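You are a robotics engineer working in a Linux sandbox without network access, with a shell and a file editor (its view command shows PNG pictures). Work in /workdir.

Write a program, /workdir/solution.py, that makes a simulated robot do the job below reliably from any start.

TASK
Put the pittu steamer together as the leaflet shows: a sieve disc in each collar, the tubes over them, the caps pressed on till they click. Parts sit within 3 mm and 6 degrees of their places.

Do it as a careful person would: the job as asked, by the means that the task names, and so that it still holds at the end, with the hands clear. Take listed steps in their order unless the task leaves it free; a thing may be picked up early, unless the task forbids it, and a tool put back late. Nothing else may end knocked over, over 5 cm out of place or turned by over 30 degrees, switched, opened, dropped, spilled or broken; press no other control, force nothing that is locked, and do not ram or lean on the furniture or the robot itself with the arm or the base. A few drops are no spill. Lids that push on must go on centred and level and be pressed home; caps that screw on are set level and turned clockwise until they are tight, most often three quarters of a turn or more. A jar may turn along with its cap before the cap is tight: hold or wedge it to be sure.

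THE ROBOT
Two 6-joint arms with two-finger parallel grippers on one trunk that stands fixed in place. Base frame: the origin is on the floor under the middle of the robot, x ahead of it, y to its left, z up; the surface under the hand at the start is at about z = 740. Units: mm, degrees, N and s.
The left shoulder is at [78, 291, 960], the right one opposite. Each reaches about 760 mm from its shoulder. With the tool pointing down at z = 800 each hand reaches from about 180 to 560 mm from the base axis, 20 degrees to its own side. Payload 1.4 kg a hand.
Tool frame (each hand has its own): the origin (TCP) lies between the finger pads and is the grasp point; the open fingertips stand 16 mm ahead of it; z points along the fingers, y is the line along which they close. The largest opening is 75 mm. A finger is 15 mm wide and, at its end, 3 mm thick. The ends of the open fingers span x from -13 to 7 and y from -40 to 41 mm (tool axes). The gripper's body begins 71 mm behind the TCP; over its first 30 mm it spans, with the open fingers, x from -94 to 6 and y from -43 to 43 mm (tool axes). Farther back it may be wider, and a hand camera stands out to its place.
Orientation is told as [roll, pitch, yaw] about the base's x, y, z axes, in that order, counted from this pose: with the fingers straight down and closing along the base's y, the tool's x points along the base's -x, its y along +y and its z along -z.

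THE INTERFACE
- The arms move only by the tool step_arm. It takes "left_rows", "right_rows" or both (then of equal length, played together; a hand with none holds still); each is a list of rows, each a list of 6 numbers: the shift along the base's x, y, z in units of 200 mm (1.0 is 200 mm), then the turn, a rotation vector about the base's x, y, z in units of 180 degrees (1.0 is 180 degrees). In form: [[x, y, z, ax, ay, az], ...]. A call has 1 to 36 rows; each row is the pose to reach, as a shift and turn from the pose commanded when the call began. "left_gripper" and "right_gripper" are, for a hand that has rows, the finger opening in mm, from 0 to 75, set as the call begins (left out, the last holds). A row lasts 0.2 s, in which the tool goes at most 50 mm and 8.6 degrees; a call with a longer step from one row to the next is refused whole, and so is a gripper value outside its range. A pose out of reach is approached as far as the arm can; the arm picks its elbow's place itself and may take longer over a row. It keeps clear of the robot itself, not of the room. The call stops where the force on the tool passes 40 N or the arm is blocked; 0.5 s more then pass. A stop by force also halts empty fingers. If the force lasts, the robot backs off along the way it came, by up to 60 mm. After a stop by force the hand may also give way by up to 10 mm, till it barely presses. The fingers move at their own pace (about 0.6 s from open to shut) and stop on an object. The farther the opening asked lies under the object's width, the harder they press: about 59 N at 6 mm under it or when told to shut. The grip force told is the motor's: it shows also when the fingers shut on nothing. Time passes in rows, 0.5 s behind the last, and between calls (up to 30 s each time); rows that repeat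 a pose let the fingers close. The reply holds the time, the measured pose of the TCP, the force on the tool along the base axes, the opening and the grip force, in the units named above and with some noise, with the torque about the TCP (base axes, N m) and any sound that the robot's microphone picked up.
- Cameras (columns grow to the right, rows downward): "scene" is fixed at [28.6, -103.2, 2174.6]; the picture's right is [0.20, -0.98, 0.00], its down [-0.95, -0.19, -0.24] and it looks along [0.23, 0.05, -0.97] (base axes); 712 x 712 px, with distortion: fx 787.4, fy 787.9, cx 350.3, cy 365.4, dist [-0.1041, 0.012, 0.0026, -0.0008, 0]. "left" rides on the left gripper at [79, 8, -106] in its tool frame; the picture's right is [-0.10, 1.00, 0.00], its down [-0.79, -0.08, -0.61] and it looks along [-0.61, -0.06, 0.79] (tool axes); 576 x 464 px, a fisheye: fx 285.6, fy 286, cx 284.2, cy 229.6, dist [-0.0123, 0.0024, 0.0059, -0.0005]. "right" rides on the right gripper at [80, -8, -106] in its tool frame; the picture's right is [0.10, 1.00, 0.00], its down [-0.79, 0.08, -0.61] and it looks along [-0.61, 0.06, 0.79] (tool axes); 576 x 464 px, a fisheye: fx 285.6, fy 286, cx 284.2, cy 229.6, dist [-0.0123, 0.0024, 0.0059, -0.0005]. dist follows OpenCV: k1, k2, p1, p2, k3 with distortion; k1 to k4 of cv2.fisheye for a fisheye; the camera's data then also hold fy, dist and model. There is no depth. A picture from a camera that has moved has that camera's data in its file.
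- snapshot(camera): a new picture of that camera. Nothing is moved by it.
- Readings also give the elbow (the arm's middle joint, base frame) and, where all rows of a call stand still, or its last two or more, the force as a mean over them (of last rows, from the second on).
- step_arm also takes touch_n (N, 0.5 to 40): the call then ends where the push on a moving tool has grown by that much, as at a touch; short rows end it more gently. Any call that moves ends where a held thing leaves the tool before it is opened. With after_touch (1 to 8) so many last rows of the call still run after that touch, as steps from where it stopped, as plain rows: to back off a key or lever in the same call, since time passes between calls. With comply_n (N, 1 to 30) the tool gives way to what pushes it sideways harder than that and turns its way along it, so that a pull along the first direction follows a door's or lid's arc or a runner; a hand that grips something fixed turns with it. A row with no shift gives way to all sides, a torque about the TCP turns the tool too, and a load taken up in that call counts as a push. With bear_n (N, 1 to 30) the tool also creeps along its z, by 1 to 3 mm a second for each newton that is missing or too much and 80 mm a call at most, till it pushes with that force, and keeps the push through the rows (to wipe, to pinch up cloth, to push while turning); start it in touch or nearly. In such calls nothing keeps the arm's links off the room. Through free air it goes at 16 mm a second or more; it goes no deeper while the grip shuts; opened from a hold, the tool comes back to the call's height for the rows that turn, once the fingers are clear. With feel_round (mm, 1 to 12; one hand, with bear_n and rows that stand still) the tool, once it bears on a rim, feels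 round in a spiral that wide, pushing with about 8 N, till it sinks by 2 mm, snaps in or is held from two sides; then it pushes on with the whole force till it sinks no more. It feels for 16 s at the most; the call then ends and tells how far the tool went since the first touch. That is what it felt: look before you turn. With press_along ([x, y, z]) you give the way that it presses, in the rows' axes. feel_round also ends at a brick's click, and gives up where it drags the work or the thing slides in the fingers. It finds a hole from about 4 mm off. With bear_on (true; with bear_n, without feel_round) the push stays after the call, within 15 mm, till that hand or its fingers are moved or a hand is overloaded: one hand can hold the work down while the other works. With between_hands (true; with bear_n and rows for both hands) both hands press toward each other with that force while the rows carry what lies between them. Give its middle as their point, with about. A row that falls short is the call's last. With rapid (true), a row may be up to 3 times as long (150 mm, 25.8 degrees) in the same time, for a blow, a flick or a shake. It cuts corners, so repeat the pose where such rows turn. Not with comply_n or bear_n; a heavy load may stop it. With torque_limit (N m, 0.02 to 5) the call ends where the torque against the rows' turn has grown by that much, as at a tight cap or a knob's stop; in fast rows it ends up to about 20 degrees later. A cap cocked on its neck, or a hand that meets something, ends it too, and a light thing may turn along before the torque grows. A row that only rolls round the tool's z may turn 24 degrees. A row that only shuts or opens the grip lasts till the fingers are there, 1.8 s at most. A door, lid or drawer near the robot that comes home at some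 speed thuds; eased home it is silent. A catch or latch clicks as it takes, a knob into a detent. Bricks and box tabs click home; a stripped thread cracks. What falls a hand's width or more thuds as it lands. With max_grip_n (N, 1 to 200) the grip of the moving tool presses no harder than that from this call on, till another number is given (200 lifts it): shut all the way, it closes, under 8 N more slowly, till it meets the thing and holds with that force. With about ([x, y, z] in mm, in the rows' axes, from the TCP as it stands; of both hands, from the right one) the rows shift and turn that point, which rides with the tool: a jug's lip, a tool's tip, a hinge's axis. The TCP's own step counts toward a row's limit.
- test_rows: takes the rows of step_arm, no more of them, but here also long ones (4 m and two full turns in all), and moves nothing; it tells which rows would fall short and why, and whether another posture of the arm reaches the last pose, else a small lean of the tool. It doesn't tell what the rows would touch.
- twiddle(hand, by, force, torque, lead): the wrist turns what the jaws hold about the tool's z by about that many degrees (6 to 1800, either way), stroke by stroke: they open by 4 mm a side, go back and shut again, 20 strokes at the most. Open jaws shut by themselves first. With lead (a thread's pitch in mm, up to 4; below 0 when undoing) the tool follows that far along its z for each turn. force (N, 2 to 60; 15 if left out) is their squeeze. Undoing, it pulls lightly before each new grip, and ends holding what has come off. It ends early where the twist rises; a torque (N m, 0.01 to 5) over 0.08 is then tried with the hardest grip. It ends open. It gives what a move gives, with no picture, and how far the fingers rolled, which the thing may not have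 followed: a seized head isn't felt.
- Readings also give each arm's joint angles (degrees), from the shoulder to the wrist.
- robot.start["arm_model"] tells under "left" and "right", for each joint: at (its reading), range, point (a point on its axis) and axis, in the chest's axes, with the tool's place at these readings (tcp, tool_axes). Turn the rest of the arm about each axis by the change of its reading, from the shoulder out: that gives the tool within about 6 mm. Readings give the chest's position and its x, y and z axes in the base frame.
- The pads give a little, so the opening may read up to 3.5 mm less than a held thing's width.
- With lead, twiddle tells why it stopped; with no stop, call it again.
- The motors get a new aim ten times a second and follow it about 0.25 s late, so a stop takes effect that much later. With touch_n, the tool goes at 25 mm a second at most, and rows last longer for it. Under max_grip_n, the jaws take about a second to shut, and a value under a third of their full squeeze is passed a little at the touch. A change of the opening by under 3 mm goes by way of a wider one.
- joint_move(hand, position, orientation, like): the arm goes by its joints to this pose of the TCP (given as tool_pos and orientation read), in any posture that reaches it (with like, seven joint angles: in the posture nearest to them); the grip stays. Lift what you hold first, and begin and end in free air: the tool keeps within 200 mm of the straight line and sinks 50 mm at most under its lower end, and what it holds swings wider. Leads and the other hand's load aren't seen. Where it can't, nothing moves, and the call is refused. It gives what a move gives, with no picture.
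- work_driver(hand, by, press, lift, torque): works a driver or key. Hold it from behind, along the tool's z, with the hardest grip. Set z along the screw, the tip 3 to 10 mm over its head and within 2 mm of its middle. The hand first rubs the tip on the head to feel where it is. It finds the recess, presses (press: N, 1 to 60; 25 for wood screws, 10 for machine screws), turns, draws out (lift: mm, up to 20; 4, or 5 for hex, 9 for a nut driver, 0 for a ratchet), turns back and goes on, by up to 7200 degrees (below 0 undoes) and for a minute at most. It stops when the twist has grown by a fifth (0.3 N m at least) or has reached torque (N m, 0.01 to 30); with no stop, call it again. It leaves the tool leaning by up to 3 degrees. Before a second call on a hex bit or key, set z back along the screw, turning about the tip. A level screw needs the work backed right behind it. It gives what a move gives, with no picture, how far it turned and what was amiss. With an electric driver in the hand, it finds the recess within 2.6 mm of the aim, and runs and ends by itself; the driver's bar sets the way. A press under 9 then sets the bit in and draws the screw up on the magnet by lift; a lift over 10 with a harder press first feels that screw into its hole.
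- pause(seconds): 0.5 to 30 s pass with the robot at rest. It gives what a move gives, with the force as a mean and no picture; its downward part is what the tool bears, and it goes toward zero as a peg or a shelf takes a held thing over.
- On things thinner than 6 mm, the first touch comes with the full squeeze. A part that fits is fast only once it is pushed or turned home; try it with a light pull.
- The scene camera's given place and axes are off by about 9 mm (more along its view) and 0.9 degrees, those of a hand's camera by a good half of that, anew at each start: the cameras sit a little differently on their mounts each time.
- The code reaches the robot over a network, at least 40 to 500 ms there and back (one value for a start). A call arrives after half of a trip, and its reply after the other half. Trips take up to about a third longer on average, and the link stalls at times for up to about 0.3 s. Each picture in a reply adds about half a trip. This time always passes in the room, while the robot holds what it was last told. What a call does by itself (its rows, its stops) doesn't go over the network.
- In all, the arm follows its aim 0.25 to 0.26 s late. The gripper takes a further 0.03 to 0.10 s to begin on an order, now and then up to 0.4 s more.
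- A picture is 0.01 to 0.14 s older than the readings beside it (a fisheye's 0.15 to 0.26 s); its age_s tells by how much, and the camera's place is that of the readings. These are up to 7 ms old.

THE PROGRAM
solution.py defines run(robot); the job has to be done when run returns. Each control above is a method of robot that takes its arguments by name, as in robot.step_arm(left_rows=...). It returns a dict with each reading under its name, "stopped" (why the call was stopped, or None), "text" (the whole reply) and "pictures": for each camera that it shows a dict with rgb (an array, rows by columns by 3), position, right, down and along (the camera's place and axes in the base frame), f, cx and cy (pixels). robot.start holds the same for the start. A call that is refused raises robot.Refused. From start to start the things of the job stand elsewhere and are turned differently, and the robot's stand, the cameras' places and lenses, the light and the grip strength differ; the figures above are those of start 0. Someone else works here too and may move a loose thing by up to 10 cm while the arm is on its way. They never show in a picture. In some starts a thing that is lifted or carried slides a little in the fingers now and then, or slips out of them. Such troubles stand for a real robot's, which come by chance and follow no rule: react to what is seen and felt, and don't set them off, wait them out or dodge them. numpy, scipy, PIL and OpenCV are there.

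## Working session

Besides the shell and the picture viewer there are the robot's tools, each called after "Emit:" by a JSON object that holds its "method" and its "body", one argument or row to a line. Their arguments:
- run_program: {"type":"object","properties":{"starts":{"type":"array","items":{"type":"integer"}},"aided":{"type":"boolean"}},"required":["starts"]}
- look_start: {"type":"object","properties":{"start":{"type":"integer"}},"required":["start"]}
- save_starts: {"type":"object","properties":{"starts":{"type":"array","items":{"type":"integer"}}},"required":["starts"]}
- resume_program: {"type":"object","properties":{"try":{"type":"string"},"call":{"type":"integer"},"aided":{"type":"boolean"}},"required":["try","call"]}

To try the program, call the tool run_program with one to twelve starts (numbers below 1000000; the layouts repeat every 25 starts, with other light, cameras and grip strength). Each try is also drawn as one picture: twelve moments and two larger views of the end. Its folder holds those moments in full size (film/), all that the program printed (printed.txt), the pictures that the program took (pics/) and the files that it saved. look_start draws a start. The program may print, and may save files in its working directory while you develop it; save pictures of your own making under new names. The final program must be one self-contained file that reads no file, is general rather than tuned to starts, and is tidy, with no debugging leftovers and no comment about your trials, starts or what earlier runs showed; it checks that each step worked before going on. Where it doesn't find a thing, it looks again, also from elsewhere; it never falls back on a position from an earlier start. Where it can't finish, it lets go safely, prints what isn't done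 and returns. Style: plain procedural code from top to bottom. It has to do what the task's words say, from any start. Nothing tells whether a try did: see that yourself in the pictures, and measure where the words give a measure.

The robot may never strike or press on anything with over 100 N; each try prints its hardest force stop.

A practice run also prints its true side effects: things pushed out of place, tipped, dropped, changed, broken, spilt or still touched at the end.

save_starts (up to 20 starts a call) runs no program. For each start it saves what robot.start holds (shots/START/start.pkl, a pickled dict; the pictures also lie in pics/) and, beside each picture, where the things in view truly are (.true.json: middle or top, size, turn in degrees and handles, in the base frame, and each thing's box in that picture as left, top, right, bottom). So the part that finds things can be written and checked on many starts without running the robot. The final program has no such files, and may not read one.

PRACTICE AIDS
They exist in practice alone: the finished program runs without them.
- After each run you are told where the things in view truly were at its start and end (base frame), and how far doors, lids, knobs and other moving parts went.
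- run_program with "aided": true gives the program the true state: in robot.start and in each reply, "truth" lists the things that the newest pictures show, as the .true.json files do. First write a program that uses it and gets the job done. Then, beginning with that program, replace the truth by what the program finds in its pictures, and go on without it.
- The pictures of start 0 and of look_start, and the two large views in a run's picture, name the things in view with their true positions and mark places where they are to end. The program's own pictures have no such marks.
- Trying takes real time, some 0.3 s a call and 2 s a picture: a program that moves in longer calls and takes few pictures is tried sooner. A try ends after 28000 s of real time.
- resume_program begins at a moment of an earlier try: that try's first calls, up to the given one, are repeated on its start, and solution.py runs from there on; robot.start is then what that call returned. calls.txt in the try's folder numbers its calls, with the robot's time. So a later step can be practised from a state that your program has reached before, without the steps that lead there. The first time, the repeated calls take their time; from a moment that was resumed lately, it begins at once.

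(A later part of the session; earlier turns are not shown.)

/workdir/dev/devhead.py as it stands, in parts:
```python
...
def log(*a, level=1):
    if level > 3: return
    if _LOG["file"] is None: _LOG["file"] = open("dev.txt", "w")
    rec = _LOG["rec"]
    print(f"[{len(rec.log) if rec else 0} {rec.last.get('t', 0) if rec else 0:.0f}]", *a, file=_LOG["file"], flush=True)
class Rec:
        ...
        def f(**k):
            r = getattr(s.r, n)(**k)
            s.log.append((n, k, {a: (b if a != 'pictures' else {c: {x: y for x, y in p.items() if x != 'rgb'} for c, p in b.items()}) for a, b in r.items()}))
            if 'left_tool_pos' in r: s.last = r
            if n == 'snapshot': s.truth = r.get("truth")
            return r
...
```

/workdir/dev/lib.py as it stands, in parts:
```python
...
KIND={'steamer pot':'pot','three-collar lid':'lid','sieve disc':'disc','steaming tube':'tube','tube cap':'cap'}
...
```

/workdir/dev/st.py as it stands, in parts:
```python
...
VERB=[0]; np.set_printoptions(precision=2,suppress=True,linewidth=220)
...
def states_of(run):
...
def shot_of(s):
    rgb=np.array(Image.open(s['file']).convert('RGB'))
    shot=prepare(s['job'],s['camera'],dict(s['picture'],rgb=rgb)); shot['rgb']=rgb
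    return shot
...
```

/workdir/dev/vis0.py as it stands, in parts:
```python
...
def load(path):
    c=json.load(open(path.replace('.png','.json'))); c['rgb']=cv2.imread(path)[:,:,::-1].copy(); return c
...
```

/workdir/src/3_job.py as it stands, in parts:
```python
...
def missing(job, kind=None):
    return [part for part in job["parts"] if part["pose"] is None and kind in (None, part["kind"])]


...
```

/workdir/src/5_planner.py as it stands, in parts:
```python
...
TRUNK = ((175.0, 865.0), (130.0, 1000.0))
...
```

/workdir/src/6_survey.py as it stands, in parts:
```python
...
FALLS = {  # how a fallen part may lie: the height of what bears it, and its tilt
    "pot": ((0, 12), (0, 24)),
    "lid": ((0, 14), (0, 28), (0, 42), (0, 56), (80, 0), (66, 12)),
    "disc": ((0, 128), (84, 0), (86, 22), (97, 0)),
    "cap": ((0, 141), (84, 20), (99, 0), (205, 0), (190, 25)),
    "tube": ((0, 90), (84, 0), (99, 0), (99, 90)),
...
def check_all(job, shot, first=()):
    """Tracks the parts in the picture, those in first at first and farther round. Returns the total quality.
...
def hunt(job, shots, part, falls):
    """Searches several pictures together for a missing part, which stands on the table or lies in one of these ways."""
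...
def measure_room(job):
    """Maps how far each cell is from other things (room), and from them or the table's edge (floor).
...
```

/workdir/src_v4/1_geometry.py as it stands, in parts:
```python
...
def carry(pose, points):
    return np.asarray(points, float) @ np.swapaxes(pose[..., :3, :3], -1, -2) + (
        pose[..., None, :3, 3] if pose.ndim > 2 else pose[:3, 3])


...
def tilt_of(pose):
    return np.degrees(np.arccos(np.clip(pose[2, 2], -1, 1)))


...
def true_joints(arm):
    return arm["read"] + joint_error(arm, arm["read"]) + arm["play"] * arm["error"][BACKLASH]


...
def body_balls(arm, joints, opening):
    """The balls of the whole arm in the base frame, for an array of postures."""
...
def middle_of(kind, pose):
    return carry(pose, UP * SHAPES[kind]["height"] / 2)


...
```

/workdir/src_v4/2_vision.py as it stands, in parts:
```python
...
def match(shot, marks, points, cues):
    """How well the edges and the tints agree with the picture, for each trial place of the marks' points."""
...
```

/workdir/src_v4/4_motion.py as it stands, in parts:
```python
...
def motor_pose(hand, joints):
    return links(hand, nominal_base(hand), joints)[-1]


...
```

```bash
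cd /workdir; grep -E "DROPPED|hunted|PLAN|FAILED|LOST|GIVENUP|found" runs/022_start506/dev.txt | cut -c1-190 | tail -40; echo; grep -E "DROPPED|hunted|PLAN|FAILED|LOST|GIVENUP|found" runs/022_start511/dev.txt | cut -c1-190 | tail -40
```

```text
[6 4] found scene cap [ 398. -354.] 0.91
[6 4] found scene disc [378.  58.] 0.85
[6 4] found scene disc [442. 158.] 0.82
[6 4] found scene disc [454. 386.] 0.81
[6 4] found scene tube [ 618. -398.] 0.64
[6 4] found scene tube [ 658. -210.] 0.64
[6 4] found scene tube [ 518. -198.] 0.6
[27 64] PLAN pot [540. -27.] -> [430. -62. 740.] right lean 26 yaw 33 cost 11 6
[45 115] PLAN lid [595. 295.] -> [429. -63. 814.] left lean 26 yaw -45 cost 8 2
[57 144] DROPPED lid from [427. -62. 855.] opening 0.0 [([429.0, -65.0, 827.0], 0)]
[57 144]   LOST from the hand lid 0.0
[57 144] FAILED lid
[80 217] hunted lid 0.7648450792882366 [429.03 -63.41 826.95] 0.48935316695407427 116.18870312873268
[80 217] PLAN lid [429. -64.] -> [570. 270. 740.] left lean 18 yaw -3 cost 34 1
[100 298] PLAN lid [572. 269.] -> [426. -59. 814.] left lean 18 yaw -64 cost 11 4
[130 365] PLAN disc [442. 384.] -> [382. -85. 835.] left lean 18 yaw -50 cost 15 2
[142 391] DROPPED disc from [450. 129. 859.] opening 0.0 [([369.0, 58.0, 751.0], 0), ([431.0, 155.0, 751.0], 0), ([459.0, 105.0, 751.0], 0)]
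[142 391]   LOST from the hand disc 0.0
[142 391] FAILED disc
[144 397] found scene disc [458. 106.] 0.83
[144 397] PLAN disc [431. 158.] -> [382. -85. 835.] left lean 18 yaw -50 cost 14 2
[169 459] PLAN disc [459. 107.] -> [472. -88. 836.] left lean 33 yaw -43 cost 20 4
[182 487] DROPPED disc from [475.  21. 889.] opening 0.1 [([369.0, 58.0, 751.0], 0), ([382.0, -87.0, 851.0], 3), ([491.0, 54.0, 751.0], 128)]
[182 487]   LOST from the hand disc 0.1
[182 487] FAILED disc
[204 552] hunted disc 0.5539028217494875 [468.15 -89.54 851.55] 6.331937785487632 171.24862836121616
[204 552] PLAN disc [469. -90.] -> [ 490. -290.  740.] right lean 18 yaw 1 cost 24 6
[212 603] FAILED disc
[214 609] PLAN disc [470. -89.] -> [ 450. -470.  740.] right lean 26 yaw -24 cost 32 10
[223 632] FAILED disc
[225 638] PLAN disc [470. -89.] -> [ 490. -290.  740.] right lean 10 yaw 1 cost 39 8
[234 661] FAILED disc
[256 740] hunted disc 0.5736241997308295 [426.41 -11.84 851.32] 18.72071064066063 -151.82434518088337
[256 740] PLAN disc [430. -10.] -> [ 450. -470.  740.] right lean 33 yaw -24 cost 44 10
[268 801] FAILED disc
[270 808] PLAN disc [368.  60.] -> [471. -90. 837.] left lean 39 yaw -43 cost 21 6
[292 870] PLAN none
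[313 922] PLAN none
[314 922] PLAN none
[315 922] PLAN none

[6 4] found scene tube [370.  94.] 0.76
[6 4] found scene tube [ 498. -214.] 0.62
[6 4] found scene tube [374.   2.] 0.54
[27 61] PLAN tube [373.   0.] -> [ 490. -330.  740.] right lean 18 yaw -4 cost 15 1
[46 110] PLAN pot [552.  18.] -> [398. -46. 740.] left lean 33 yaw -46 cost 17 12
[65 163] PLAN lid [566. 246.] -> [401. -48. 814.] left lean 26 yaw -46 cost 10 5
[78 191] DROPPED lid from [424. -30. 957.] opening 0.0 [([418.0, -23.0, 835.0], 0)]
[78 191]   LOST from the hand lid 0.0
[78 191] FAILED lid
[101 261] hunted lid 0.7742059797578706 [418.66 -23.87 836.77] 0.8692675291244573 -139.3622252232974
[101 261] PLAN lid [419. -24.] -> [530. 230. 740.] left lean 18 yaw -8 cost 21 1
[116 320] DROPPED lid from [402.  -9. 898.] opening 0.0 [([400.0, -16.0, 835.0], 0)]
[116 320]   LOST from the hand lid 0.0
[116 320] FAILED lid
[138 386] hunted lid 0.7568153637820824 [400.77 -16.89 837.01] 0.41548016435164553 -21.861284781983805
[138 386] PLAN lid [401. -17.] -> [530. 230. 740.] left lean 10 yaw -8 cost 36 3
[157 466] PLAN lid [530. 230.] -> [401. -47. 814.] left lean 33 yaw -26 cost 23 7
[181 524] PLAN disc [384. 322.] -> [431. -90. 835.] left lean 26 yaw -46 cost 12 4
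[207 592] PLAN disc [429. 392.] -> [423.  -0. 835.] left lean 18 yaw -40 cost 7 1
[228 645] PLAN disc [361. 186.] -> [349. -52. 835.] left lean 18 yaw -51 cost 13 1
[242 676] DROPPED disc from [375.  96. 927.] opening 0.2 [([372.0, 98.0, 751.0], 0), ([430.0, -90.0, 846.0], 0), ([422.0, 0.0, 846.0], 0)]
[242 676]   LOST from the hand disc 0.2
[242 676] FAILED disc
[264 753] hunted disc 0.5748917062838595 [347.44 -52.87 849.74] 5.819252102319923 -168.37745557539768
[264 753] PLAN disc [349. -53.] -> [ 390. -570.  740.] right lean 18 yaw -39 cost 19 6
[272 804] FAILED disc
[294 880] hunted disc 0.47697300582872404 [347.56 -51.75 848.05] 7.9593081475535 -177.6247044862063
[294 880] PLAN disc [349. -52.] -> [ 390. -570.  740.] right lean 26 yaw -39 cost 27 8
[303 934] FAILED disc
[305 941] PLAN disc [347. -53.] -> [490. 290. 740.] left lean 26 yaw -1 cost 32 8
[314 968] FAILED disc
[316 976] PLAN disc [348. -52.] -> [ 390. -570.  740.] right lean 10 yaw -39 cost 38 8
[323 998] FAILED disc
[345 1078] hunted disc 0.36226022460249346 [347.36 -51.92 848.81] 7.354408499765223 -175.13921382707142
[345 1078] PLAN disc [349. -52.] -> [490. 290. 740.] left lean 10 yaw -1 cost 43 8
[356 1136] FAILED disc
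[359 1146] PLAN none
[380 1196] PLAN none
[381 1196] PLAN none
[382 1196] PLAN none
```

```bash
cd /workdir; cat dev/st.py; cat dev/lib.py; cat dev/devhead.py; cat dev/devtail.py; ls runs/022_start506 | head -20; ls dev
```

```text
import lib
from lib import *
from PIL import Image
VERB=[0]; np.set_printoptions(precision=2,suppress=True,linewidth=220)
def log(*a,level=1):
    if level<=VERB[0]: print(*a)
lib.log=log; lib.report=lambda *a: None
def states_of(run):
    d=f'/workdir/runs/{run}'
    if os.path.exists(d+'/states.pks'):
        files=sorted([f for f in glob.glob(d+'/pics/*.png') if not os.path.basename(f).startswith('000')],key=lambda f:int(os.path.basename(f).split('_')[0]))
        maps=dict(np.load(d+'/maps.npz'))
        with open(d+'/states.pks','rb') as f:
            while True:
                try: s=pickle.load(f)
                except EOFError: return
                s['run']=run; s['file']=files[s['n']]; s['job'].update(maps); yield s
    for s in pickle.load(open(f'/workdir/runs/{run}/states.pkl','rb')):
        s['run']=run; yield s
def shot_of(s):
    rgb=np.array(Image.open(s['file']).convert('RGB'))
    shot=prepare(s['job'],s['camera'],dict(s['picture'],rgb=rgb)); shot['rgb']=rgb
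    return shot
def rectified(shot,pose,z,half=28,res=0.2):
    line=np.arange(-half,half,res); X,Y=np.meshgrid(line,line[::-1])
    eye=carry(inv(pose),shot['pose'][:3,3]); T=pose@turn(2,np.degrees(np.arctan2(eye[1],eye[0]))+90)
    im=sample(shot['rgb'].astype(np.float32),pixels(shot,carry(T,np.dstack([X,Y,X*0+z]).reshape(-1,3)).reshape(*X.shape,3)),cv2.INTER_CUBIC)
    return np.clip(im[:,:,::-1]*240/np.percentile(im,99),0,255).astype(np.uint8)
def mosaic(ims,nc,name):
    h=max(i.shape[0] for i in ims); w=max(i.shape[1] for i in ims); nr=(len(ims)+nc-1)//nc
    M=np.zeros((nr*h,nc*w,3),np.uint8)
    for k,i in enumerate(ims): M[k//nc*h:k//nc*h+i.shape[0],k%nc*w:k%nc*w+i.shape[1]]=i
    cv2.imwrite(name,M)
import pickle,types,time,sys,json,glob,os
os.environ['OMP_NUM_THREADS']='1'; os.environ['OPENBLAS_NUM_THREADS']='1'
for _f in sorted(glob.glob('/workdir/src/[0-9]_*.py')): exec(compile(open(_f).read(),_f,'exec'))
np.set_printoptions(precision=2,suppress=True,linewidth=200); cv2.setNumThreads(1)
from vis0 import show,tile,load
KIND={'steamer pot':'pot','three-collar lid':'lid','sieve disc':'disc','steaming tube':'tube','tube cap':'cap'}
def start_of(s): return pickle.load(open(f'/workdir/shots/{s}/start.pkl','rb'))
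def things_of(s):
    out={}
    for k in (s%25,s%25+25):
        for f in glob.glob(f'/workdir/shots/{k}/pics/*.true.json'):
            for t in json.load(open(f))['things']: out[(t['name'],*t['centre'])]=t
        if k==s%25 and s<25: break
    return list(out.values())

import pickle, time
np.set_printoptions(precision=2, suppress=True, linewidth=220)
cv2.setNumThreads(1)
_LOG = dict(file=None, rec=None)
def log(*a, level=1):
    if level > 3: return
    if _LOG["file"] is None: _LOG["file"] = open("dev.txt", "w")
    rec = _LOG["rec"]
    print(f"[{len(rec.log) if rec else 0} {rec.last.get('t', 0) if rec else 0:.0f}]", *a, file=_LOG["file"], flush=True)
class Rec:
    def __init__(s, robot): s.r = robot; s.start = robot.start; s.Refused = robot.Refused; s.log = []; s.last = robot.start; s.truth = robot.start.get("truth")
    def __getattr__(s, n):
        def f(**k):
            r = getattr(s.r, n)(**k)
            s.log.append((n, k, {a: (b if a != 'pictures' else {c: {x: y for x, y in p.items() if x != 'rgb'} for c, p in b.items()}) for a, b in r.items()}))
            if 'left_tool_pos' in r: s.last = r
            if n == 'snapshot': s.truth = r.get("truth")
            return r
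        return f
_NAMES = {'steamer pot': 'pot', 'three-collar lid': 'lid', 'sieve disc': 'disc', 'steaming tube': 'tube', 'tube cap': 'cap'}
def truth_of(part):
    T = [t for t in (_LOG["rec"].truth or []) if _NAMES.get(t["name"]) == part["kind"]]
    if not T or part["pose"] is None: return None
    m = carry(part_pose(part), UP * SHAPES[part["kind"]]["height"] / 2)
    t = min(T, key=lambda t: norm(m - t["centre"]))
    return t["centre"][:2], t.get("foot_top_z"), t.get("tilt")
def overlay(job, shot, name=None):
    im = np.clip(shot["rgb"][:, :, ::-1] * (100 / np.median(shot["rgb"])), 0, 255).astype(np.uint8)
    im = cv2.resize(im, None, fx=2, fy=2, interpolation=cv2.INTER_CUBIC)
    shot["pose"] = camera_pose(job, shot["camera"])
    for part in known(job):
        marks = marks_of(shot, part["kind"], part_pose(part), blockers_of(job, part))[0]
        for u in pixels(shot, marks[marks[:, 7] == 0, :3]):
            cv2.circle(im, (int((u[0] * 2 + .5) * 8), int((u[1] * 2 + .5) * 8)), 8, (0, 255, 0) if part["arm"] is None else (0, 0, 255), -1, cv2.LINE_AA, 3)
    if shot["camera"] != "scene": im = im[::-1, ::-1]
    cv2.imwrite(f"o{len(_LOG['rec'].log):03d}.jpg", im, [cv2.IMWRITE_JPEG_QUALITY, 85])
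def dump_map(job):
    wood, other, clutter = job["dbg"]
    np.savez_compressed("maps.npz", room=job["room"], floor=job["floor"], inside=job["inside"], clutter=job["clutter"])
    im = np.dstack([other * 120, wood * 160, clutter * 255]).astype(np.uint8); im[(job["floor"] > 0) & (job["floor"] < 4.1)] = 255
    im = cv2.resize(im, None, fx=2, fy=2, interpolation=cv2.INTER_NEAREST)
    for p in known(job):
        c = (part_pose(p)[:2, 3] - AREA_CORNER) / CELL * 2
        cv2.circle(im, (int(c[1]), int(c[0])), int(SHAPES[p["kind"]]["radius"] / 2), (0, 255, 255), 1)
    cv2.imwrite("map.png", im[::-1, ::-1])
def err_of(part):
    T = [t for t in (_LOG["rec"].truth or []) if _NAMES.get(t["name"]) == part["kind"]]
    if not T or part["pose"] is None: return ""
    m = carry(part_pose(part), UP * SHAPES[part["kind"]]["height"] / 2)
    t = min(T, key=lambda t: norm(m - t["centre"]))
    return " (%.0f %.0f %.0f t%d)" % (*(m - t["centre"]), t["tilt"])
def report(job, shot, first):
    out = []
    for p in [*first] + [p for p in known(job) if p not in first and p.get("seen") is False]:
        if p["pose"] is None: out.append(p["kind"] + " gone"); continue
        if p.get("seen") is None: out.append(p["kind"] + " ?"); continue
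        out.append(f"{p['kind']}{'*' if p['arm'] else ''}{'' if p['seen'] else ' MISSED'} q{p['quality']:.2f} s{p.get('surprise', 0):.0f}" + (f" t{tilt_of(part_pose(p)):.1f}" if p['arm'] else "") + err_of(p))
    log("  look", shot["camera"][0], " | ".join(out))
    overlay(job, shot)
def log_plan(p):
    if p["cost"] == np.inf: log("PLAN none"); return
    log("PLAN", p["part"]["kind"], part_pose(p["part"])[:2, 3].round(), "->", seat_place(p["seat"]).round(), p["arm"]["hand"], "lean", p["lean"], "yaw", round(p["yaw"]), "cost", round(p["cost"]), round(p["strain"]))

import copy, sys
_observe = observe; _STATES = []
def observe(job, camera, first=()):
    state, first2 = copy.deepcopy(({k: v for k, v in job.items() if k not in ('robot', 'room', 'floor', 'dbg', 'inside', 'clutter')}, list(first)))
    for arm in state['arms'].values(): arm.pop('reply', None)
    rec = _LOG["rec"]
    shot = _observe(job, camera, first)
    with open("states.pks", "ab") as f:
        pickle.dump(dict(i=len(rec.log), job=state, first=first2, camera=camera, caller=sys._getframe(1).f_code.co_name, line=sys._getframe(1).f_lineno,
                     n=sum(e[0] == 'snapshot' for e in rec.log) - 1, picture=rec.log[-1][2]['pictures'][camera], truth=rec.truth), f)
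    return shot
_run = run
def run(robot):
    rec = _LOG["rec"] = Rec(robot)
    pickle.dump({a: (b if a != 'pictures' else {c: {x: y for x, y in p.items() if x != 'rgb'} for c, p in b.items()}) for a, b in robot.start.items()}, open("start.pkl", "wb"))
    try:
        _run(rec)
    except Exception:
        import traceback; log(traceback.format_exc()); raise
    finally:
        pickle.dump(rec.log, open("log.pkl", "wb")); log("cpu", time.process_time())
calls.txt
dev.txt
film
film.png
log.pkl
map.png
maps.npz
o008.jpg
o010.jpg
o012.jpg
o013.jpg
o015.jpg
o018.jpg
o020.jpg
o022.jpg
o023.jpg
o025.jpg
o027.jpg
o029.jpg
o031.jpg
V.pkl
base0.py
cam0.py
devhead.py
devtail.py
e1.py
e2.py
e3.py
e4.py
ed.py
f1.py
f2.py
f3.py
f4.py
fing.py
geo.pkl
lib.py
mounts.pkl
off.pkl
play.py
r1.py
r2.py
r3.py
replay.py
s1.py
s2.py
s3.py
s4.py
s5.py
s6.py
s7.py
s8.py
s9.py
st.py
sv.py
t1.py
t10.py
t11.py
t12.py
t13.py
t14.py
t15.py
t16.py
t17.py
t18.py
t19.py
t2.py
t3.py
t4.py
t5.py
t6.py
t7.py
t8.py
t9.py
u1.py
u2.py
u3.py
u3_0.pkl
u3_13.pkl
u3b.py
u4.py
vis0.py
vis1.py
x1.py
x2.py
x3.py
x4.py
x5.py
x6.py
x7.py
```

```bash
cd /workdir/dev; cat > h1.py <<'EOF'
# replay a hunt: h1.py run call kind
from st import *
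import copy
run, call, kind = sys.argv[1], int(sys.argv[2]), sys.argv[3]
S=[s for s in states_of(run) if s['i']<=call]
tail=[]
for s in S[::-1]:
    if s['caller']!='look_over' or len(tail)>=11: break
    tail.insert(0,s)
shots=[]
for s in tail:
    shot=shot_of(s); check_all(s['job'],shot); shots.append(shot)
job=tail[-1]['job']; measure_room(job)
part=missing(job,kind)[0]; part['hunts']=[]
VERB[0]=1
t=time.time(); hunt(job,shots,part,FALLS[kind]); print('time',round(time.time()-t),'shots',[s['camera'][0] for s in shots])
for pose,score in sorted(job['fits'],key=lambda f:-f[1])[:8]: print(round(score,2),middle_of(kind,pose).round(),round(tilt_of(pose)))
print([(t['centre'],t['tilt']) for s in tail[-1:] for t in s['truth'] or [] if KIND.get(t['name'])==kind])
EOF
python h1.py 022_start506 204 disc & python h1.py 022_start511 264 disc > /tmp/b.txt; wait; cat /tmp/b.txt
```

```text
hunted disc 0.5539028217494875 [468.15 -89.54 851.55] 6.331937785487632 171.24862836121616
time 261 shots ['s', 'l', 'l', 'l', 's', 'l', 'r', 'r', 'r', 's', 'r']
0.55 [468. -90. 852.] 6
0.55 [426. -11. 855.] 7
0.54 [469. -90. 845.] 19
0.54 [469. -90. 845.] 18
0.53 [427. -11. 849.] 18
0.52 [470. -89. 844.] 22
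0.52 [468. -87. 845.] 27
0.52 [470. -90. 845.] 21
[([369.0, 58.0, 751.0], 0), ([382.0, -87.0, 851.0], 3), ([491.0, 54.0, 751.0], 128)]
hunted disc 0.5748917062838595 [347.44 -52.87 849.74] 5.819252102319923 -168.37745557539768
time 272 shots ['s', 'l', 'l', 'l', 's', 'l', 'r', 'r', 'r', 's', 'r']
0.57 [347. -53. 850.] 6
0.57 [348. -53. 850.] 5
0.57 [348. -53. 849.] 6
0.57 [348. -53. 849.] 8
0.57 [348. -54. 849.] 4
0.55 [348. -53. 846.] 13
0.51 [348. -54. 843.] 18
0.51 [347. -53. 844.] 14
[([372.0, 98.0, 751.0], 0), ([430.0, -90.0, 846.0], 0), ([422.0, 0.0, 846.0], 0)]
```

```bash
cd /workdir; for s in 500 503 504 505 508 509 510; do echo == $s; grep -E "DROPPED|STOPPED|LOST|hunted" runs/022_start$s/dev.txt | cut -c1-170; done
```

```text
== 500
[33 80] STOPPED stopped in row 11 (left hand): the held thing left the tool; the commanded pose is now the measured one t: 80.0
[34 81]   LOST from the hand pot 0.0
[68 162] DROPPED lid from [589. 355. 826.] opening 0.1 [([590.0, 354.0, 753.0], 0)]
[68 162]   LOST from the hand lid 0.1
[263 630] DROPPED cap from [ 404. -364.  775.] opening 0.0 [([287.0, -294.0, 755.0], 0), ([367.0, -120.0, 755.0], 0), ([401.0, -367.0, 755.0], 0)]
[263 630]   LOST from the hand cap 0.0
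== 503
[59 130] DROPPED lid from [480. 332. 776.] opening 0.0 [([480.0, 331.0, 753.0], 0)]
[59 130]   LOST from the hand lid 0.0
[168 390] DROPPED tube from [ 478. -145.  905.] opening 0.2 [([520.0, -250.0, 802.0], 0), ([478.0, -146.0, 802.0], 0), ([534.0, -366.0, 802.0], 0)]
[168 390]   LOST from the hand tube 0.2
[302 707] DROPPED cap from [ 300. -299.  764.] opening 0.0 [([449.0, 49.0, 953.0], 0), ([433.0, -40.0, 953.0], 0), ([304.0, -298.0, 755.0], 0)]
[302 707]   LOST from the hand cap 0.0
== 504
[41 100] DROPPED cap from [ 401. -392.  828.] opening 0.0 [([516.0, -193.0, 755.0], 0), ([403.0, -389.0, 755.0], 0), ([386.0, -181.0, 755.0], 0)]
[41 100]   LOST from the hand cap 0.0
[149 387] DROPPED disc from [347. -24. 874.] opening 0.1 [([347.0, -22.0, 846.0], 0), ([434.0, 1.0, 846.0], 0), ([411.0, -86.0, 846.0], 0)]
[149 387]   LOST from the hand disc 0.1
[171 459] hunted disc 0.6238446974132388 [345.9  -23.58 849.68] 5.199853801002289 -157.6696176747874
== 505
[87 224] DROPPED disc from [307. 186. 770.] opening 0.1 [([310.0, -67.0, 751.0], 0), ([307.0, 184.0, 751.0], 0), ([424.0, 85.0, 751.0], 0)]
[87 224]   LOST from the hand disc 0.1
[250 654] DROPPED cap from [ 311.   66. 1012.] opening 0.1 [([308.0, 61.0, 755.0], 0), ([340.0, -267.0, 755.0], 0), ([404.0, -483.0, 755.0], 0)]
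[250 654]   LOST from the hand cap 0.1
[283 744] STOPPED stopped in row 12 (right hand): the held thing left the tool; the commanded pose is now the measured one t: 743.9
[284 745]   LOST from the hand cap 0.0
[299 782] DROPPED cap from [282.  23. 975.] opening 0.1 [([281.0, 22.0, 755.0], 0), ([346.0, -251.0, 755.0], 0), ([486.0, -60.0, 953.0], 0)]
[299 782]   LOST from the hand cap 0.1
== 508
[40 87] DROPPED pot from [446. -10. 777.] opening 0.0 [([451.0, -19.0, 781.0], 0)]
[40 87]   LOST from the hand pot 0.0
[54 123] DROPPED lid from [471.  24. 863.] opening 0.0 [([463.0, 39.0, 832.0], 10)]
[54 123]   LOST from the hand lid 0.0
[77 196] hunted lid 0.7620464437397508 [463.43  39.84 833.14] 10.03815634948382 82.81719463942196
[280 700] DROPPED cap from [ 338.  -77. 1006.] opening 0.0 [([310.0, -242.0, 755.0], 0), ([338.0, -77.0, 755.0], 0), ([401.0, -276.0, 755.0], 0)]
[280 700]   LOST from the hand cap 0.0
== 509
[209 510] DROPPED tube from [ 673. -449.  781.] opening 52.4 [([494.0, -91.0, 887.0], 0), ([744.0, -340.0, 802.0], 0), ([675.0, -450.0, 806.0], 0)]
[211 514] STOPPED stopped in row 12 (right hand): the held thing left the tool; the commanded pose is now the measured one t: 514.4
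[212 515]   LOST from the hand tube 0.0
== 510
[56 152] STOPPED stopped in row 11 (right hand): the held thing left the tool; the commanded pose is now the measured one t: 151.8
[57 153]   LOST from the hand pot 0.0
[298 752] DROPPED cap from [ 380. -405.  792.] opening 0.2 [([373.0, -102.0, 755.0], 0), ([442.0, 51.0, 953.0], 0), ([379.0, -403.0, 755.0], 0)]
[298 752]   LOST from the hand cap 0.2
```

```bash
cd /workdir; sed -n '/^\[299 /,$p' runs/022_start508/dev.txt | grep -vE "glide|settle|route" | cut -c1-200 | head -80
```

```text
[300 752]   pushed 6 [-0.32 -0.49 -2.98] True
[304 758]   look r tube q0.39 s2 (1 1 0 t0)
[306 766]   look s 
[306 766] PLAN cap [ 311. -242.] -> [434.  29. 939.] left lean 33 yaw -36 cost 10 4
[309 778]   look l cap q0.75 s0 (1 0 0 t0)
[311 782]   look l cap q0.64 s1 (1 0 0 t0)
[313 786]   gripped 17.9 [ 0.95 -1.12  0.94 -0.24 -0.11  0.1 ]
[315 788]   look l cap* q0.77 s0 t0.5 (0 0 1 t1)
[317 796]   look l cap* q0.71 s2 t0.5 (1 -0 -0 t0) | tube q0.60 s1 (1 1 0 t0)
[319 800]   look l cap* q0.67 s0 t0.2 (2 -1 0 t0) | tube q0.63 s1 (1 1 0 t0)
[319 800]   line 0 [-0.87  0.47] gap 10.0 tilt 1.35 1.52
[320 803]   line 1 [-0.18  0.05] gap 8.4 tilt 0.29 0.26
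[321 806]   tapped [0. 0.] [ 0.2  -0.32  3.88]
[323 810]   pushed 6 [-0.03 -0.39 -1.64] True
[327 816]   look l tube q0.47 s10 (1 0 0 t0)
[329 824]   look s 
[329 824] PLAN cap [338. -77.] -> [421. -60. 938.] right lean 33 yaw 34 cost 29 4
[331 832]   look r cap q0.78 s2 (0 0 1 t0)
[333 834]   gripped 40.1 [-19.15  -6.81  43.77  -0.55   0.32   0.24]
[335 840] FAILED cap
[337 847]   look s 
[337 847] found scene cap [338. -78.] 0.92
[337 847] PLAN cap [338. -77.] -> [421. -60. 938.] right lean 33 yaw 34 cost 49 4
[339 859] FAILED cap
[341 867]   look s 
[341 867] PLAN cap [338. -77.] -> [421. -60. 938.] right lean 39 yaw 34 cost 55 6
[343 877]   look r cap q0.73 s1 (0 0 0 t0)
[345 882]   look r cap q0.62 s0 (0 0 1 t0)
[346 883]   gripped 18.4 [-0.05 -0.32  0.31 -0.05 -0.02  0.25]
[348 887]   look r cap* q0.78 s0 t0.6 (-0 1 -0 t1)
[350 896]   look r cap* q0.63 s0 t0.2 (1 1 0 t0) | tube q0.73 s1 (1 0 -0 t0)
[352 899]   look r cap* q0.60 s0 t0.3 (1 1 0 t0) | tube q0.75 s4 (1 0 -0 t0)
[352 899]   line 0 [-1.31  2.11] gap 9.9 tilt 1.5 1.47
[353 902]   line 1 [0.36 0.76] gap 7.1 tilt 0.07 0.14
[354 904]   line 2 [-1.5  -0.65] gap 8.4 tilt 0.34 0.12
[355 906]   line 3 [-0.36 -0.36] gap 7.7 tilt 0.26 0.2
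[356 909]   tapped [0. 0.] [-0.14  0.97  0.67]
[358 913]   pushed 6 [ 0.79  1.28 -1.69] True
[362 919]   look r tube q0.57 s6 (1 0 -0 t0)
[364 925]   look s 
[364 925] cpu 733.459373752
```

```bash
cd /workdir; sed -n '/^\[329 /,/^\[346 /p' runs/022_start508/dev.txt | cut -c1-200; python - <<'EOF'
import pickle,numpy as np
L=pickle.load(open('/workdir/runs/022_start508/log.pkl','rb'))
for i in range(328,343):
    n,k,r=L[i]
    print(i+1,n,{a:(len(b) if isinstance(b,list) and 'rows' in a else b) for a,b in k.items()})
    if n!='snapshot': print('    ',r['text'][:420].replace('\n',' | ')); print('    ',r['right_joint angles'],r['left_joint angles'])
EOF
```

```text
[329 824]   look s 
[329 824] PLAN cap [338. -77.] -> [421. -60. 938.] right lean 33 yaw 34 cost 29 4
[329 824]   route 2 1618 15 27
[330 832]   glide r 32 push [ 1.  1.  1. -1.  1.  1.] miss [-0.03 -1.42 -1.7   3.91 -0.02 -0.26]
[331 832]   look r cap q0.78 s2 (0 0 1 t0)
[332 834]   glide r 14 push [-1.  1. -1. -1. -1. -1.] miss [  1.76 -11.72   0.97  11.69   0.87   1.26]
[333 834]   gripped 40.1 [-19.15  -6.81  43.77  -0.55   0.32   0.24]
[335 840]   glide r 11 push [ 1.  -1.   0.7  1.   1.   1. ] miss [ 0.06  0.15  0.13  0.31  0.19 -0.32]
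[335 840] FAILED cap
[335 840]   route 1 717 15 1
[336 847]   glide r 27 push [-1. -1. -1.  1. -1. -1.] miss [ 0.08 -0.31 -0.17 -0.27  0.12  0.05]
[337 847]   look s 
[337 847] found scene cap [338. -78.] 0.92
[337 847] PLAN cap [338. -77.] -> [421. -60. 938.] right lean 33 yaw 34 cost 49 4
[337 847]   route 2 1620 15 27
[338 858]   glide r 32 push [ 1.  1.  1. -1.  1.  1.] miss [ 0.38 -1.77 -2.05  4.69  0.22  0.09]
[339 859] FAILED cap
[339 859]   route 2 1258 15 27
[340 867]   glide r 31 push [-1. -1. -1.  1. -1. -1.] miss [ 0.19 -0.28 -0.1  -0.07  0.22  0.06]
[341 867]   look s 
[341 867] PLAN cap [338. -77.] -> [421. -60. 938.] right lean 39 yaw 34 cost 55 6
[341 867]   route 1 859 13 9
[342 877]   glide r 27 push [ 1.  1.  1. -1. -1. -1.] miss [-0.02  0.35  0.06 -0.03  0.13  0.19]
[343 877]   look r cap q0.73 s1 (0 0 0 t0)
[344 882]   glide r 13 push [ 1.  1. -1. -1.  1.  1.] miss [-0.09  0.01 -0.18  0.39 -0.05 -0.24]
[345 882]   look r cap q0.62 s0 (0 0 1 t0)
[345 882]   settle 0 [-0.12  0.82 -0.24] 0.21
[346 883]   gripped 18.4 [-0.05 -0.32  0.31 -0.05 -0.02  0.25]
329 snapshot {'camera': 'scene'}
330 step_arm {'right_rows': 36, 'right_gripper': 40.0}
     t: 832.4 | left_tool_pos: [259.0, 342.6, 1055.2] | left_orientation: [-0.1, -21.7, 12.4] | left_ft_force: [1.8, 1.2, 1.7] | left_wrist_torque: [0.02, -0.01, 0.02] | left_gripper_width: 40.3 | left_grip_force: 0.0 | left_joint angles: [-12.1, -22.3, 0.0, 105.0, 75.5, 90.0, 0.3] | left_elbow: [-19.5, 283.9, 1204.0] | right_tool_pos: [310.2, -76.0, 820.1] | right_orientation: [2.3, -34.2, 18.2] | right_ft_force: [0.8, -1.0, 5.5] | right_wrist_
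     [45.2, 9.0, 0.0, 138.9, -0.1, 102.6, 22.6] [-12.1, -22.3, 0.0, 105.0, 75.5, 90.0, 0.3]
331 snapshot {'camera': 'right'}
332 step_arm {'right_rows': 18}
     t: 833.7 | left_tool_pos: [259.0, 342.6, 1055.2] | left_orientation: [-0.1, -21.7, 12.4] | left_ft_force: [1.8, 0.8, 0.5] | left_wrist_torque: [0.0, -0.03, 0.01] | left_gripper_width: 40.3 | left_grip_force: 0.1 | left_joint angles: [-12.1, -22.3, 0.0, 105.0, 75.5, 90.0, 0.3] | left_elbow: [-19.5, 283.9, 1204.0] | right_tool_pos: [310.9, -75.4, 820.0] | right_orientation: [2.4, -34.4, 18.2] | right_ft_force: [0.2, -0.9, 3.9] | right_wrist_t
     [45.2, 9.1, 0.0, 139.0, -0.4, 102.6, 22.6] [-12.1, -22.3, 0.0, 105.0, 75.5, 90.0, 0.3]
333 joint_move {'hand': 'right', 'position': [311.8314260760009, -74.39353947380957, 820.9222958018869], 'orientation': [2.389389708791643, -34.55058872780208, 18.262125905939527], 'like': [45.27480120034379, 9.109681369746356, 0.0, 138.74453182425103, -0.3298212490541638, 102.7218781910314, 22.550353233594382]}
     t: 834.5 | left_tool_pos: [259.0, 342.6, 1055.1] | left_orientation: [-0.1, -21.7, 12.4] | left_ft_force: [1.0, 0.6, 2.1] | left_wrist_torque: [-0.01, 0.0, 0.03] | left_gripper_width: 40.3 | left_grip_force: 0.2 | left_joint angles: [-12.1, -22.3, 0.0, 105.0, 75.5, 90.0, 0.3] | left_elbow: [-19.5, 283.9, 1204.0] | right_tool_pos: [311.2, -75.6, 820.3] | right_orientation: [2.4, -34.4, 18.2] | right_ft_force: [-1.2, -1.6, 0.0] | right_wrist_
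     [45.1, 9.1, 0.0, 139.0, -0.4, 102.6, 22.5] [-12.1, -22.3, 0.0, 105.0, 75.5, 90.0, 0.3]
334 step_arm {'right_rows': 4, 'right_gripper': 40.0}
     t: 836.0 | left_tool_pos: [259.0, 342.6, 1055.1] | left_orientation: [-0.1, -21.7, 12.4] | left_ft_force: [1.7, 0.0, 1.3] | left_mean force: [1.19, 0.61, 1.85] | left_wrist_torque: [-0.02, 0.02, 0.03] | left_gripper_width: 40.3 | left_grip_force: 0.0 | left_joint angles: [-12.1, -22.3, 0.0, 105.1, 75.5, 90.0, 0.3] | left_elbow: [-19.5, 283.9, 1204.0] | right_tool_pos: [311.4, -75.6, 820.4] | right_orientation: [2.5, -34.4, 18.2] | right_ft_
     [45.1, 9.0, 0.0, 138.9, -0.3, 102.6, 22.5] [-12.1, -22.3, 0.0, 105.1, 75.5, 90.0, 0.3]
335 step_arm {'right_rows': 15}
     t: 839.7 | left_tool_pos: [258.9, 342.5, 1055.0] | left_orientation: [-0.1, -21.7, 12.4] | left_ft_force: [2.1, -0.1, 0.5] | left_wrist_torque: [0.0, 0.02, -0.01] | left_gripper_width: 40.3 | left_grip_force: 0.0 | left_joint angles: [-12.1, -22.3, 0.0, 105.1, 75.5, 90.0, 0.3] | left_elbow: [-19.5, 283.9, 1204.0] | right_tool_pos: [289.3, -84.4, 852.3] | right_orientation: [1.9, -33.9, 18.8] | right_ft_force: [-0.9, -1.2, -1.7] | right_wris
     [47.2, -0.5, 0.0, 139.6, 9.6, 103.7, 24.0] [-12.1, -22.3, 0.0, 105.1, 75.5, 90.0, 0.3]
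336 step_arm {'right_rows': 31}
     t: 846.6 | left_tool_pos: [258.7, 342.5, 1055.0] | left_orientation: [-0.1, -21.7, 12.4] | left_ft_force: [0.7, 0.7, 0.2] | left_wrist_torque: [-0.03, 0.02, 0.02] | left_gripper_width: 40.3 | left_grip_force: 0.1 | left_joint angles: [-12.1, -22.3, 0.0, 105.1, 75.5, 90.0, 0.3] | left_elbow: [-19.5, 283.9, 1204.0] | right_tool_pos: [259.5, -342.5, 1056.4] | right_orientation: [-0.1, -22.0, -12.0] | right_ft_force: [-1.4, -0.4, -0.7] | right_
     [-11.9, -22.3, 0.0, 104.8, 75.5, 90.1, 0.0] [-12.1, -22.3, 0.0, 105.1, 75.5, 90.0, 0.3]
337 snapshot {'camera': 'scene'}
338 step_arm {'right_rows': 36, 'right_gripper': 40.0}
     t: 858.1 | left_tool_pos: [258.6, 342.4, 1054.9] | left_orientation: [-0.1, -21.7, 12.4] | left_ft_force: [0.0, 0.4, 1.1] | left_wrist_torque: [0.0, 0.01, -0.02] | left_gripper_width: 40.3 | left_grip_force: 0.1 | left_joint angles: [-12.1, -22.3, 0.0, 105.1, 75.5, 90.0, 0.3] | left_elbow: [-19.5, 283.9, 1204.0] | right_tool_pos: [309.1, -74.4, 822.4] | right_orientation: [2.3, -34.2, 18.2] | right_ft_force: [1.4, -1.4, 4.4] | right_wrist_t
     [45.7, 8.6, 0.0, 138.7, 0.6, 102.9, 23.0] [-12.1, -22.3, 0.0, 105.1, 75.5, 90.0, 0.3]
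339 joint_move {'hand': 'right', 'position': [309.84910206860366, -73.5047537623608, 823.0656829702548], 'orientation': [2.33590609695439, -34.29069700937788, 18.207056776597685], 'like': [45.658306558337756, 8.695143187494084, 0.0, 138.41830743367822, 0.7620307782948024, 102.90502313199906, 23.000409838944798]}
     t: 858.9 | left_tool_pos: [258.6, 342.4, 1054.9] | left_orientation: [-0.1, -21.7, 12.4] | left_ft_force: [-0.2, 0.0, 0.2] | left_wrist_torque: [-0.02, 0.02, -0.02] | left_gripper_width: 40.3 | left_grip_force: 0.1 | left_joint angles: [-12.1, -22.3, 0.0, 105.1, 75.5, 90.0, 0.2] | left_elbow: [-19.5, 283.9, 1204.0] | right_tool_pos: [310.1, -74.1, 822.9] | right_orientation: [2.5, -34.5, 18.1] | right_ft_force: [0.3, -0.8, 0.4] | right_wris
     [45.6, 8.6, 0.0, 138.7, 0.4, 102.9, 22.9] [-12.1, -22.3, 0.0, 105.1, 75.5, 90.0, 0.2]
340 step_arm {'right_rows': 35}
     t: 867.2 | left_tool_pos: [258.6, 342.4, 1054.9] | left_orientation: [-0.1, -21.6, 12.4] | left_ft_force: [0.6, 0.1, 0.0] | left_wrist_torque: [0.01, 0.0, -0.04] | left_gripper_width: 40.3 | left_grip_force: 0.0 | left_joint angles: [-12.1, -22.3, 0.0, 105.1, 75.5, 90.0, 0.2] | left_elbow: [-19.5, 283.9, 1204.0] | right_tool_pos: [258.6, -342.2, 1055.8] | right_orientation: [-0.2, -21.7, -11.9] | right_ft_force: [-0.9, -1.2, 0.1] | right_wr
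     [-11.8, -22.3, 0.0, 104.9, 75.7, 90.3, 0.1] [-12.1, -22.3, 0.0, 105.1, 75.5, 90.0, 0.2]
341 snapshot {'camera': 'scene'}
342 step_arm {'right_rows': 31, 'right_gripper': 40.0}
     t: 876.8 | left_tool_pos: [258.6, 342.4, 1054.9] | left_orientation: [-0.1, -21.6, 12.4] | left_ft_force: [0.5, -0.9, 0.1] | left_wrist_torque: [0.01, 0.02, 0.01] | left_gripper_width: 40.3 | left_grip_force: 0.1 | left_joint angles: [-12.1, -22.3, 0.0, 105.1, 75.5, 90.0, 0.2] | left_elbow: [-19.5, 283.9, 1204.0] | right_tool_pos: [319.4, -96.0, 807.4] | right_orientation: [-0.2, -41.8, 59.3] | right_ft_force: [-0.4, 0.3, -1.5] | right_wris
     [32.0, 9.0, 0.0, 148.0, -15.7, 72.4, -21.0] [-12.1, -22.3, 0.0, 105.1, 75.5, 90.0, 0.2]
343 snapshot {'camera': 'right'}
```

```bash
cd /workdir; python - <<'EOF'
import pickle,numpy as np
L=pickle.load(open('/workdir/runs/022_start508/log.pkl','rb'))
for i in (329,331,337):
    n,k,r=L[i]; print(r['text']); print({a:b for a,b in r.items() if not a.startswith(('left','right','text','pictures','truth'))})
EOF
grep -l "" runs/0[12]*/log.pkl | wc -l
python - <<'EOF'
import pickle,glob,re,collections
C=collections.Counter()
for f in sorted(glob.glob('/workdir/runs/02[012]*/log.pkl')):
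    for i,(n,k,r) in enumerate(pickle.load(open(f,'rb'))):
        for l in r.get('text','').split('\n'):
            if not re.match(r'(t:|left_|right_|chest|truth|heard|picture|camera)',l):
                C[re.sub(r'[-\d.]+','#',l)[:200]]+=1
                if 'short' in l or 'clear' in l: print(f.split('/')[-2],i+1,l[:200])
for k,v in C.most_common(20): print(v,k)
EOF
```

```text
t: 832.4
left_tool_pos: [259.0, 342.6, 1055.2]
left_orientation: [-0.1, -21.7, 12.4]
left_ft_force: [1.8, 1.2, 1.7]
left_wrist_torque: [0.02, -0.01, 0.02]
left_gripper_width: 40.3
left_grip_force: 0.0
left_joint angles: [-12.1, -22.3, 0.0, 105.0, 75.5, 90.0, 0.3]
left_elbow: [-19.5, 283.9, 1204.0]
right_tool_pos: [310.2, -76.0, 820.1]
right_orientation: [2.3, -34.2, 18.2]
right_ft_force: [0.8, -1.0, 5.5]
right_wrist_torque: [-0.08, 0.17, 0.16]
right_gripper_width: 40.1
right_grip_force: 0.0
right_joint angles: [45.2, 9.0, 0.0, 138.9, -0.1, 102.6, 22.6]
right_elbow: [102.5, -255.4, 1221.7]
right hand out of reach, approached as far as the arm can: row 30 (row 30: the arm would meet the robot's body; short by 7.0 mm and 0.0 degrees)
right joints allow a turn about the tool's z of: [0.0, -150.0]
chest position: [-0.1, 0.1, 960.0]
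chest axes: [[1.0, 0.0, 0.0], [0.0, 1.0, 0.0], [0.0, 0.0, 1.0]]
{'stopped': None, 't': 832.4, 'chest position': [-0.1, 0.1, 960.0], 'chest axes': [[1.0, 0.0, 0.0], [0.0, 1.0, 0.0], [0.0, 0.0, 1.0]]}
t: 833.7
left_tool_pos: [259.0, 342.6, 1055.2]
left_orientation: [-0.1, -21.7, 12.4]
left_ft_force: [1.8, 0.8, 0.5]
left_wrist_torque: [0.0, -0.03, 0.01]
left_gripper_width: 40.3
left_grip_force: 0.1
left_joint angles: [-12.1, -22.3, 0.0, 105.0, 75.5, 90.0, 0.3]
left_elbow: [-19.5, 283.9, 1204.0]
right_tool_pos: [310.9, -75.4, 820.0]
right_orientation: [2.4, -34.4, 18.2]
right_ft_force: [0.2, -0.9, 3.9]
right_wrist_torque: [-0.08, 0.18, 0.12]
right_gripper_width: 40.1
right_grip_force: 0.0
right_joint angles: [45.2, 9.1, 0.0, 139.0, -0.4, 102.6, 22.6]
right_elbow: [100.5, -256.1, 1222.3]
right hand out of reach, approached as far as the arm can: row 1 (row 1: the arm would meet the robot's body; short by 8.0 mm and 2.0 degrees)
right joints allow a turn about the tool's z of: [0.0, -150.0]
chest position: [-0.1, 0.1, 960.0]
chest axes: [[1.0, 0.0, 0.0], [0.0, 1.0, 0.0], [0.0, 0.0, 1.0]]
{'stopped': None, 't': 833.7, 'chest position': [-0.1, 0.1, 960.0], 'chest axes': [[1.0, 0.0, 0.0], [0.0, 1.0, 0.0], [0.0, 0.0, 1.0]]}
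t: 858.1
left_tool_pos: [258.6, 342.4, 1054.9]
left_orientation: [-0.1, -21.7, 12.4]
left_ft_force: [0.0, 0.4, 1.1]
left_wrist_torque: [0.0, 0.01, -0.02]
left_gripper_width: 40.3
left_grip_force: 0.1
left_joint angles: [-12.1, -22.3, 0.0, 105.1, 75.5, 90.0, 0.3]
left_elbow: [-19.5, 283.9, 1204.0]
right_tool_pos: [309.1, -74.4, 822.4]
right_orientation: [2.3, -34.2, 18.2]
right_ft_force: [1.4, -1.4, 4.4]
right_wrist_torque: [-0.1, 0.16, 0.08]
right_gripper_width: 40.1
right_grip_force: 0.0
right_joint angles: [45.7, 8.6, 0.0, 138.7, 0.6, 102.9, 23.0]
right_elbow: [103.7, -259.6, 1221.8]
right hand out of reach, approached as far as the arm can: row 29 (row 29: the arm would meet the robot's body; short by 5.0 mm and 0.0 degrees)
right joints allow a turn about the tool's z of: [0.0, -150.0]
chest position: [-0.1, 0.1, 960.0]
chest axes: [[1.0, 0.0, 0.0], [0.0, 1.0, 0.0], [0.0, 0.0, 1.0]]
{'stopped': None, 't': 858.1, 'chest position': [-0.1, 0.1, 960.0], 'chest axes': [[1.0, 0.0, 0.0], [0.0, 1.0, 0.0], [0.0, 0.0, 1.0]]}
96
022_start506 54 left hand out of reach, approached as far as the arm can: row 1 (row 1: the arm can't take that pose from this posture; short by 0.0 mm and 3.0 degrees)
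022_start508 330 right hand out of reach, approached as far as the arm can: row 30 (row 30: the arm would meet the robot's body; short by 7.0 mm and 0.0 degrees)
022_start508 332 right hand out of reach, approached as far as the arm can: row 1 (row 1: the arm would meet the robot's body; short by 8.0 mm and 2.0 degrees)
022_start508 338 right hand out of reach, approached as far as the arm can: row 29 (row 29: the arm would meet the robot's body; short by 5.0 mm and 0.0 degrees)
5079 right joints allow a turn about the tool's z of: [#, #]
3798 taken
2870 left joints allow a turn about the tool's z of: [#, #]
3 stopped in row # (right hand): the held thing left the tool; the commanded pose is now the measured one
3 right hand out of reach, approached as far as the arm can: row # (row #: the arm would meet the robot's body; short by # mm and # degrees)
1 stopped in row # (left hand): the held thing left the tool; the commanded pose is now the measured one
1 left hand out of reach, approached as far as the arm can: row # (row #: the arm can't take that pose from this posture; short by # mm and # degrees)
```

```bash
cd /workdir; cp -r src src_v5; cat dev/ed.py; grep -n 'force"\]\|"reply"\|take_command\|\bfree=' src/*.py | cut -c1-170; awk 'length>120 && !/#dev$/ {print FILENAME": "FNR": "length}' src/*.py; grep -h "look s" runs/02[012]*/dev.txt | grep -oE "[a-z]+ MISSED" | sort | uniq -c
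```

```text
"""Edit helper: all edits are checked first and written only if every one matches exactly once."""
import glob
_files = {}
def _get(n):
    f = n if '/' in str(n) else glob.glob(f'/workdir/src/{n}_*.py')[0]
    if f not in _files: _files[f] = open(f).read()
    return f
def rep(n, old, new, count=1):
    f = _get(n); assert _files[f].count(old) == count, (f, _files[f].count(old), old[:80])
    _files[f] = _files[f].replace(old, new)
def fun(n, name, new):
    """Replaces the top-level function name (empty new deletes it)."""
    import re
    f = _get(n); m = re.search(r'^def ' + name + r'\(.*?(?=^\S|\Z)', _files[f], re.S | re.M)
    start = m.start(); rest = _files[f][start:]; lines = rest.split('\n'); k = 1
    while k < len(lines) and (lines[k] == '' or lines[k][0] == ' '): k += 1
    tail = '\n'.join(lines[k:])
    _files[f] = _files[f][:start] + (new.strip('\n') + ('\n\n\n' if tail else '\n') if new.strip() else '') + tail
def save():
    for f, s in _files.items(): compile(s, f, 'exec')
    for f, s in _files.items(): open(f, 'w').write(s)
src/3_job.py:59:        arm["force"] = np.array(reply[hand + "_ft_force"], float)
src/4_motion.py:32:def take_command(job, arm, joints):
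src/4_motion.py:60:        arm["command"], arm["reply"] = batch[-1], reply
src/4_motion.py:63:            take_command(job, arm, at_ease(arm))
src/4_motion.py:72:def glide(job, arm, waypoints, speed=40.0, opening=None, free=True):
src/4_motion.py:91:            take_command(job, arm, at_ease(arm))
src/6_survey.py:233:        take_command(job, arm, REST)
src/7_handling.py:18:def slide(job, arm, poses, speed=15.0, free=True):
src/7_handling.py:25:    return not glide(job, arm, [joints for joints in postures if joints is not None], speed, free=free)
src/7_handling.py:148:        if glide(job, arm, [landing(arm, true_joints(arm), goal - UP * 10)[0]], 4, free=False):
src/7_handling.py:153:        glide(job, arm, [landing(arm, true_joints(arm), goal + UP * 9)[0]], 6, free=False)
src/7_handling.py:168:    slide(job, arm, [shift(0, 0, -height_over(part, seat) - 3) @ tool_pose(arm)], 5, free=False)
src/2_vision.py: 430: 121
      1 pot MISSED
     24 tube MISSED
```

```bash
cd /workdir/dev; cat > h2.py <<'EOF'
from st import *
S=[s for s in states_of('022_start508') if s['i']==331][0]
job=S['job']; arm=job['arms']['right']
for name,q,base in (('true',true_joints(arm),None),):
    c,r=body_balls(arm,q[None],40); c=c[0]
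    for front,top in TRUNK:
        b=np.hypot(np.maximum(c[:,0]-front,0),np.maximum(c[:,2]-top,0)); g=np.where(r<40,b-r+8,np.inf); k=g.argmin(); print(front,top,g[k],c[k],r[k])
print(carry(motor_pose('right',arm['read']),arm['mount'][:3,3]))
EOF
python h2.py; cd ..; python - <<'EOF'
import pickle,glob
for f in sorted(glob.glob('/workdir/runs/0*/log.pkl')):
    try: L=pickle.load(open(f,'rb'))
    except Exception as e: continue
    for i,(n,k,r) in enumerate(L):
        t=r.get('text','')
        if "robot's body" in t:
            for h in ('left','right'):
                if h+' hand out of reach' in t: print(f.split('/')[-2],i+1,h,r[h+'_tool_pos'],r[h+'_orientation'])
EOF
```

```text
175.0 865.0 14.706898365553172 [ 197.71 -132.22  863.06] 16.0
130.0 1000.0 59.70689836555317 [ 197.71 -132.22  863.06] 16.0
[ 193.15 -126.65  863.62]
004_start0 7 left [278.5, 226.6, 785.2] [0.7, -17.1, -0.1]
019_start1 194 right [319.5, -137.4, 827.9] [-72.0, -15.4, 66.5]
022_start508 330 right [310.2, -76.0, 820.1] [2.3, -34.2, 18.2]
022_start508 332 right [310.9, -75.4, 820.0] [2.4, -34.4, 18.2]
022_start508 338 right [309.1, -74.4, 822.4] [2.3, -34.2, 18.2]
```

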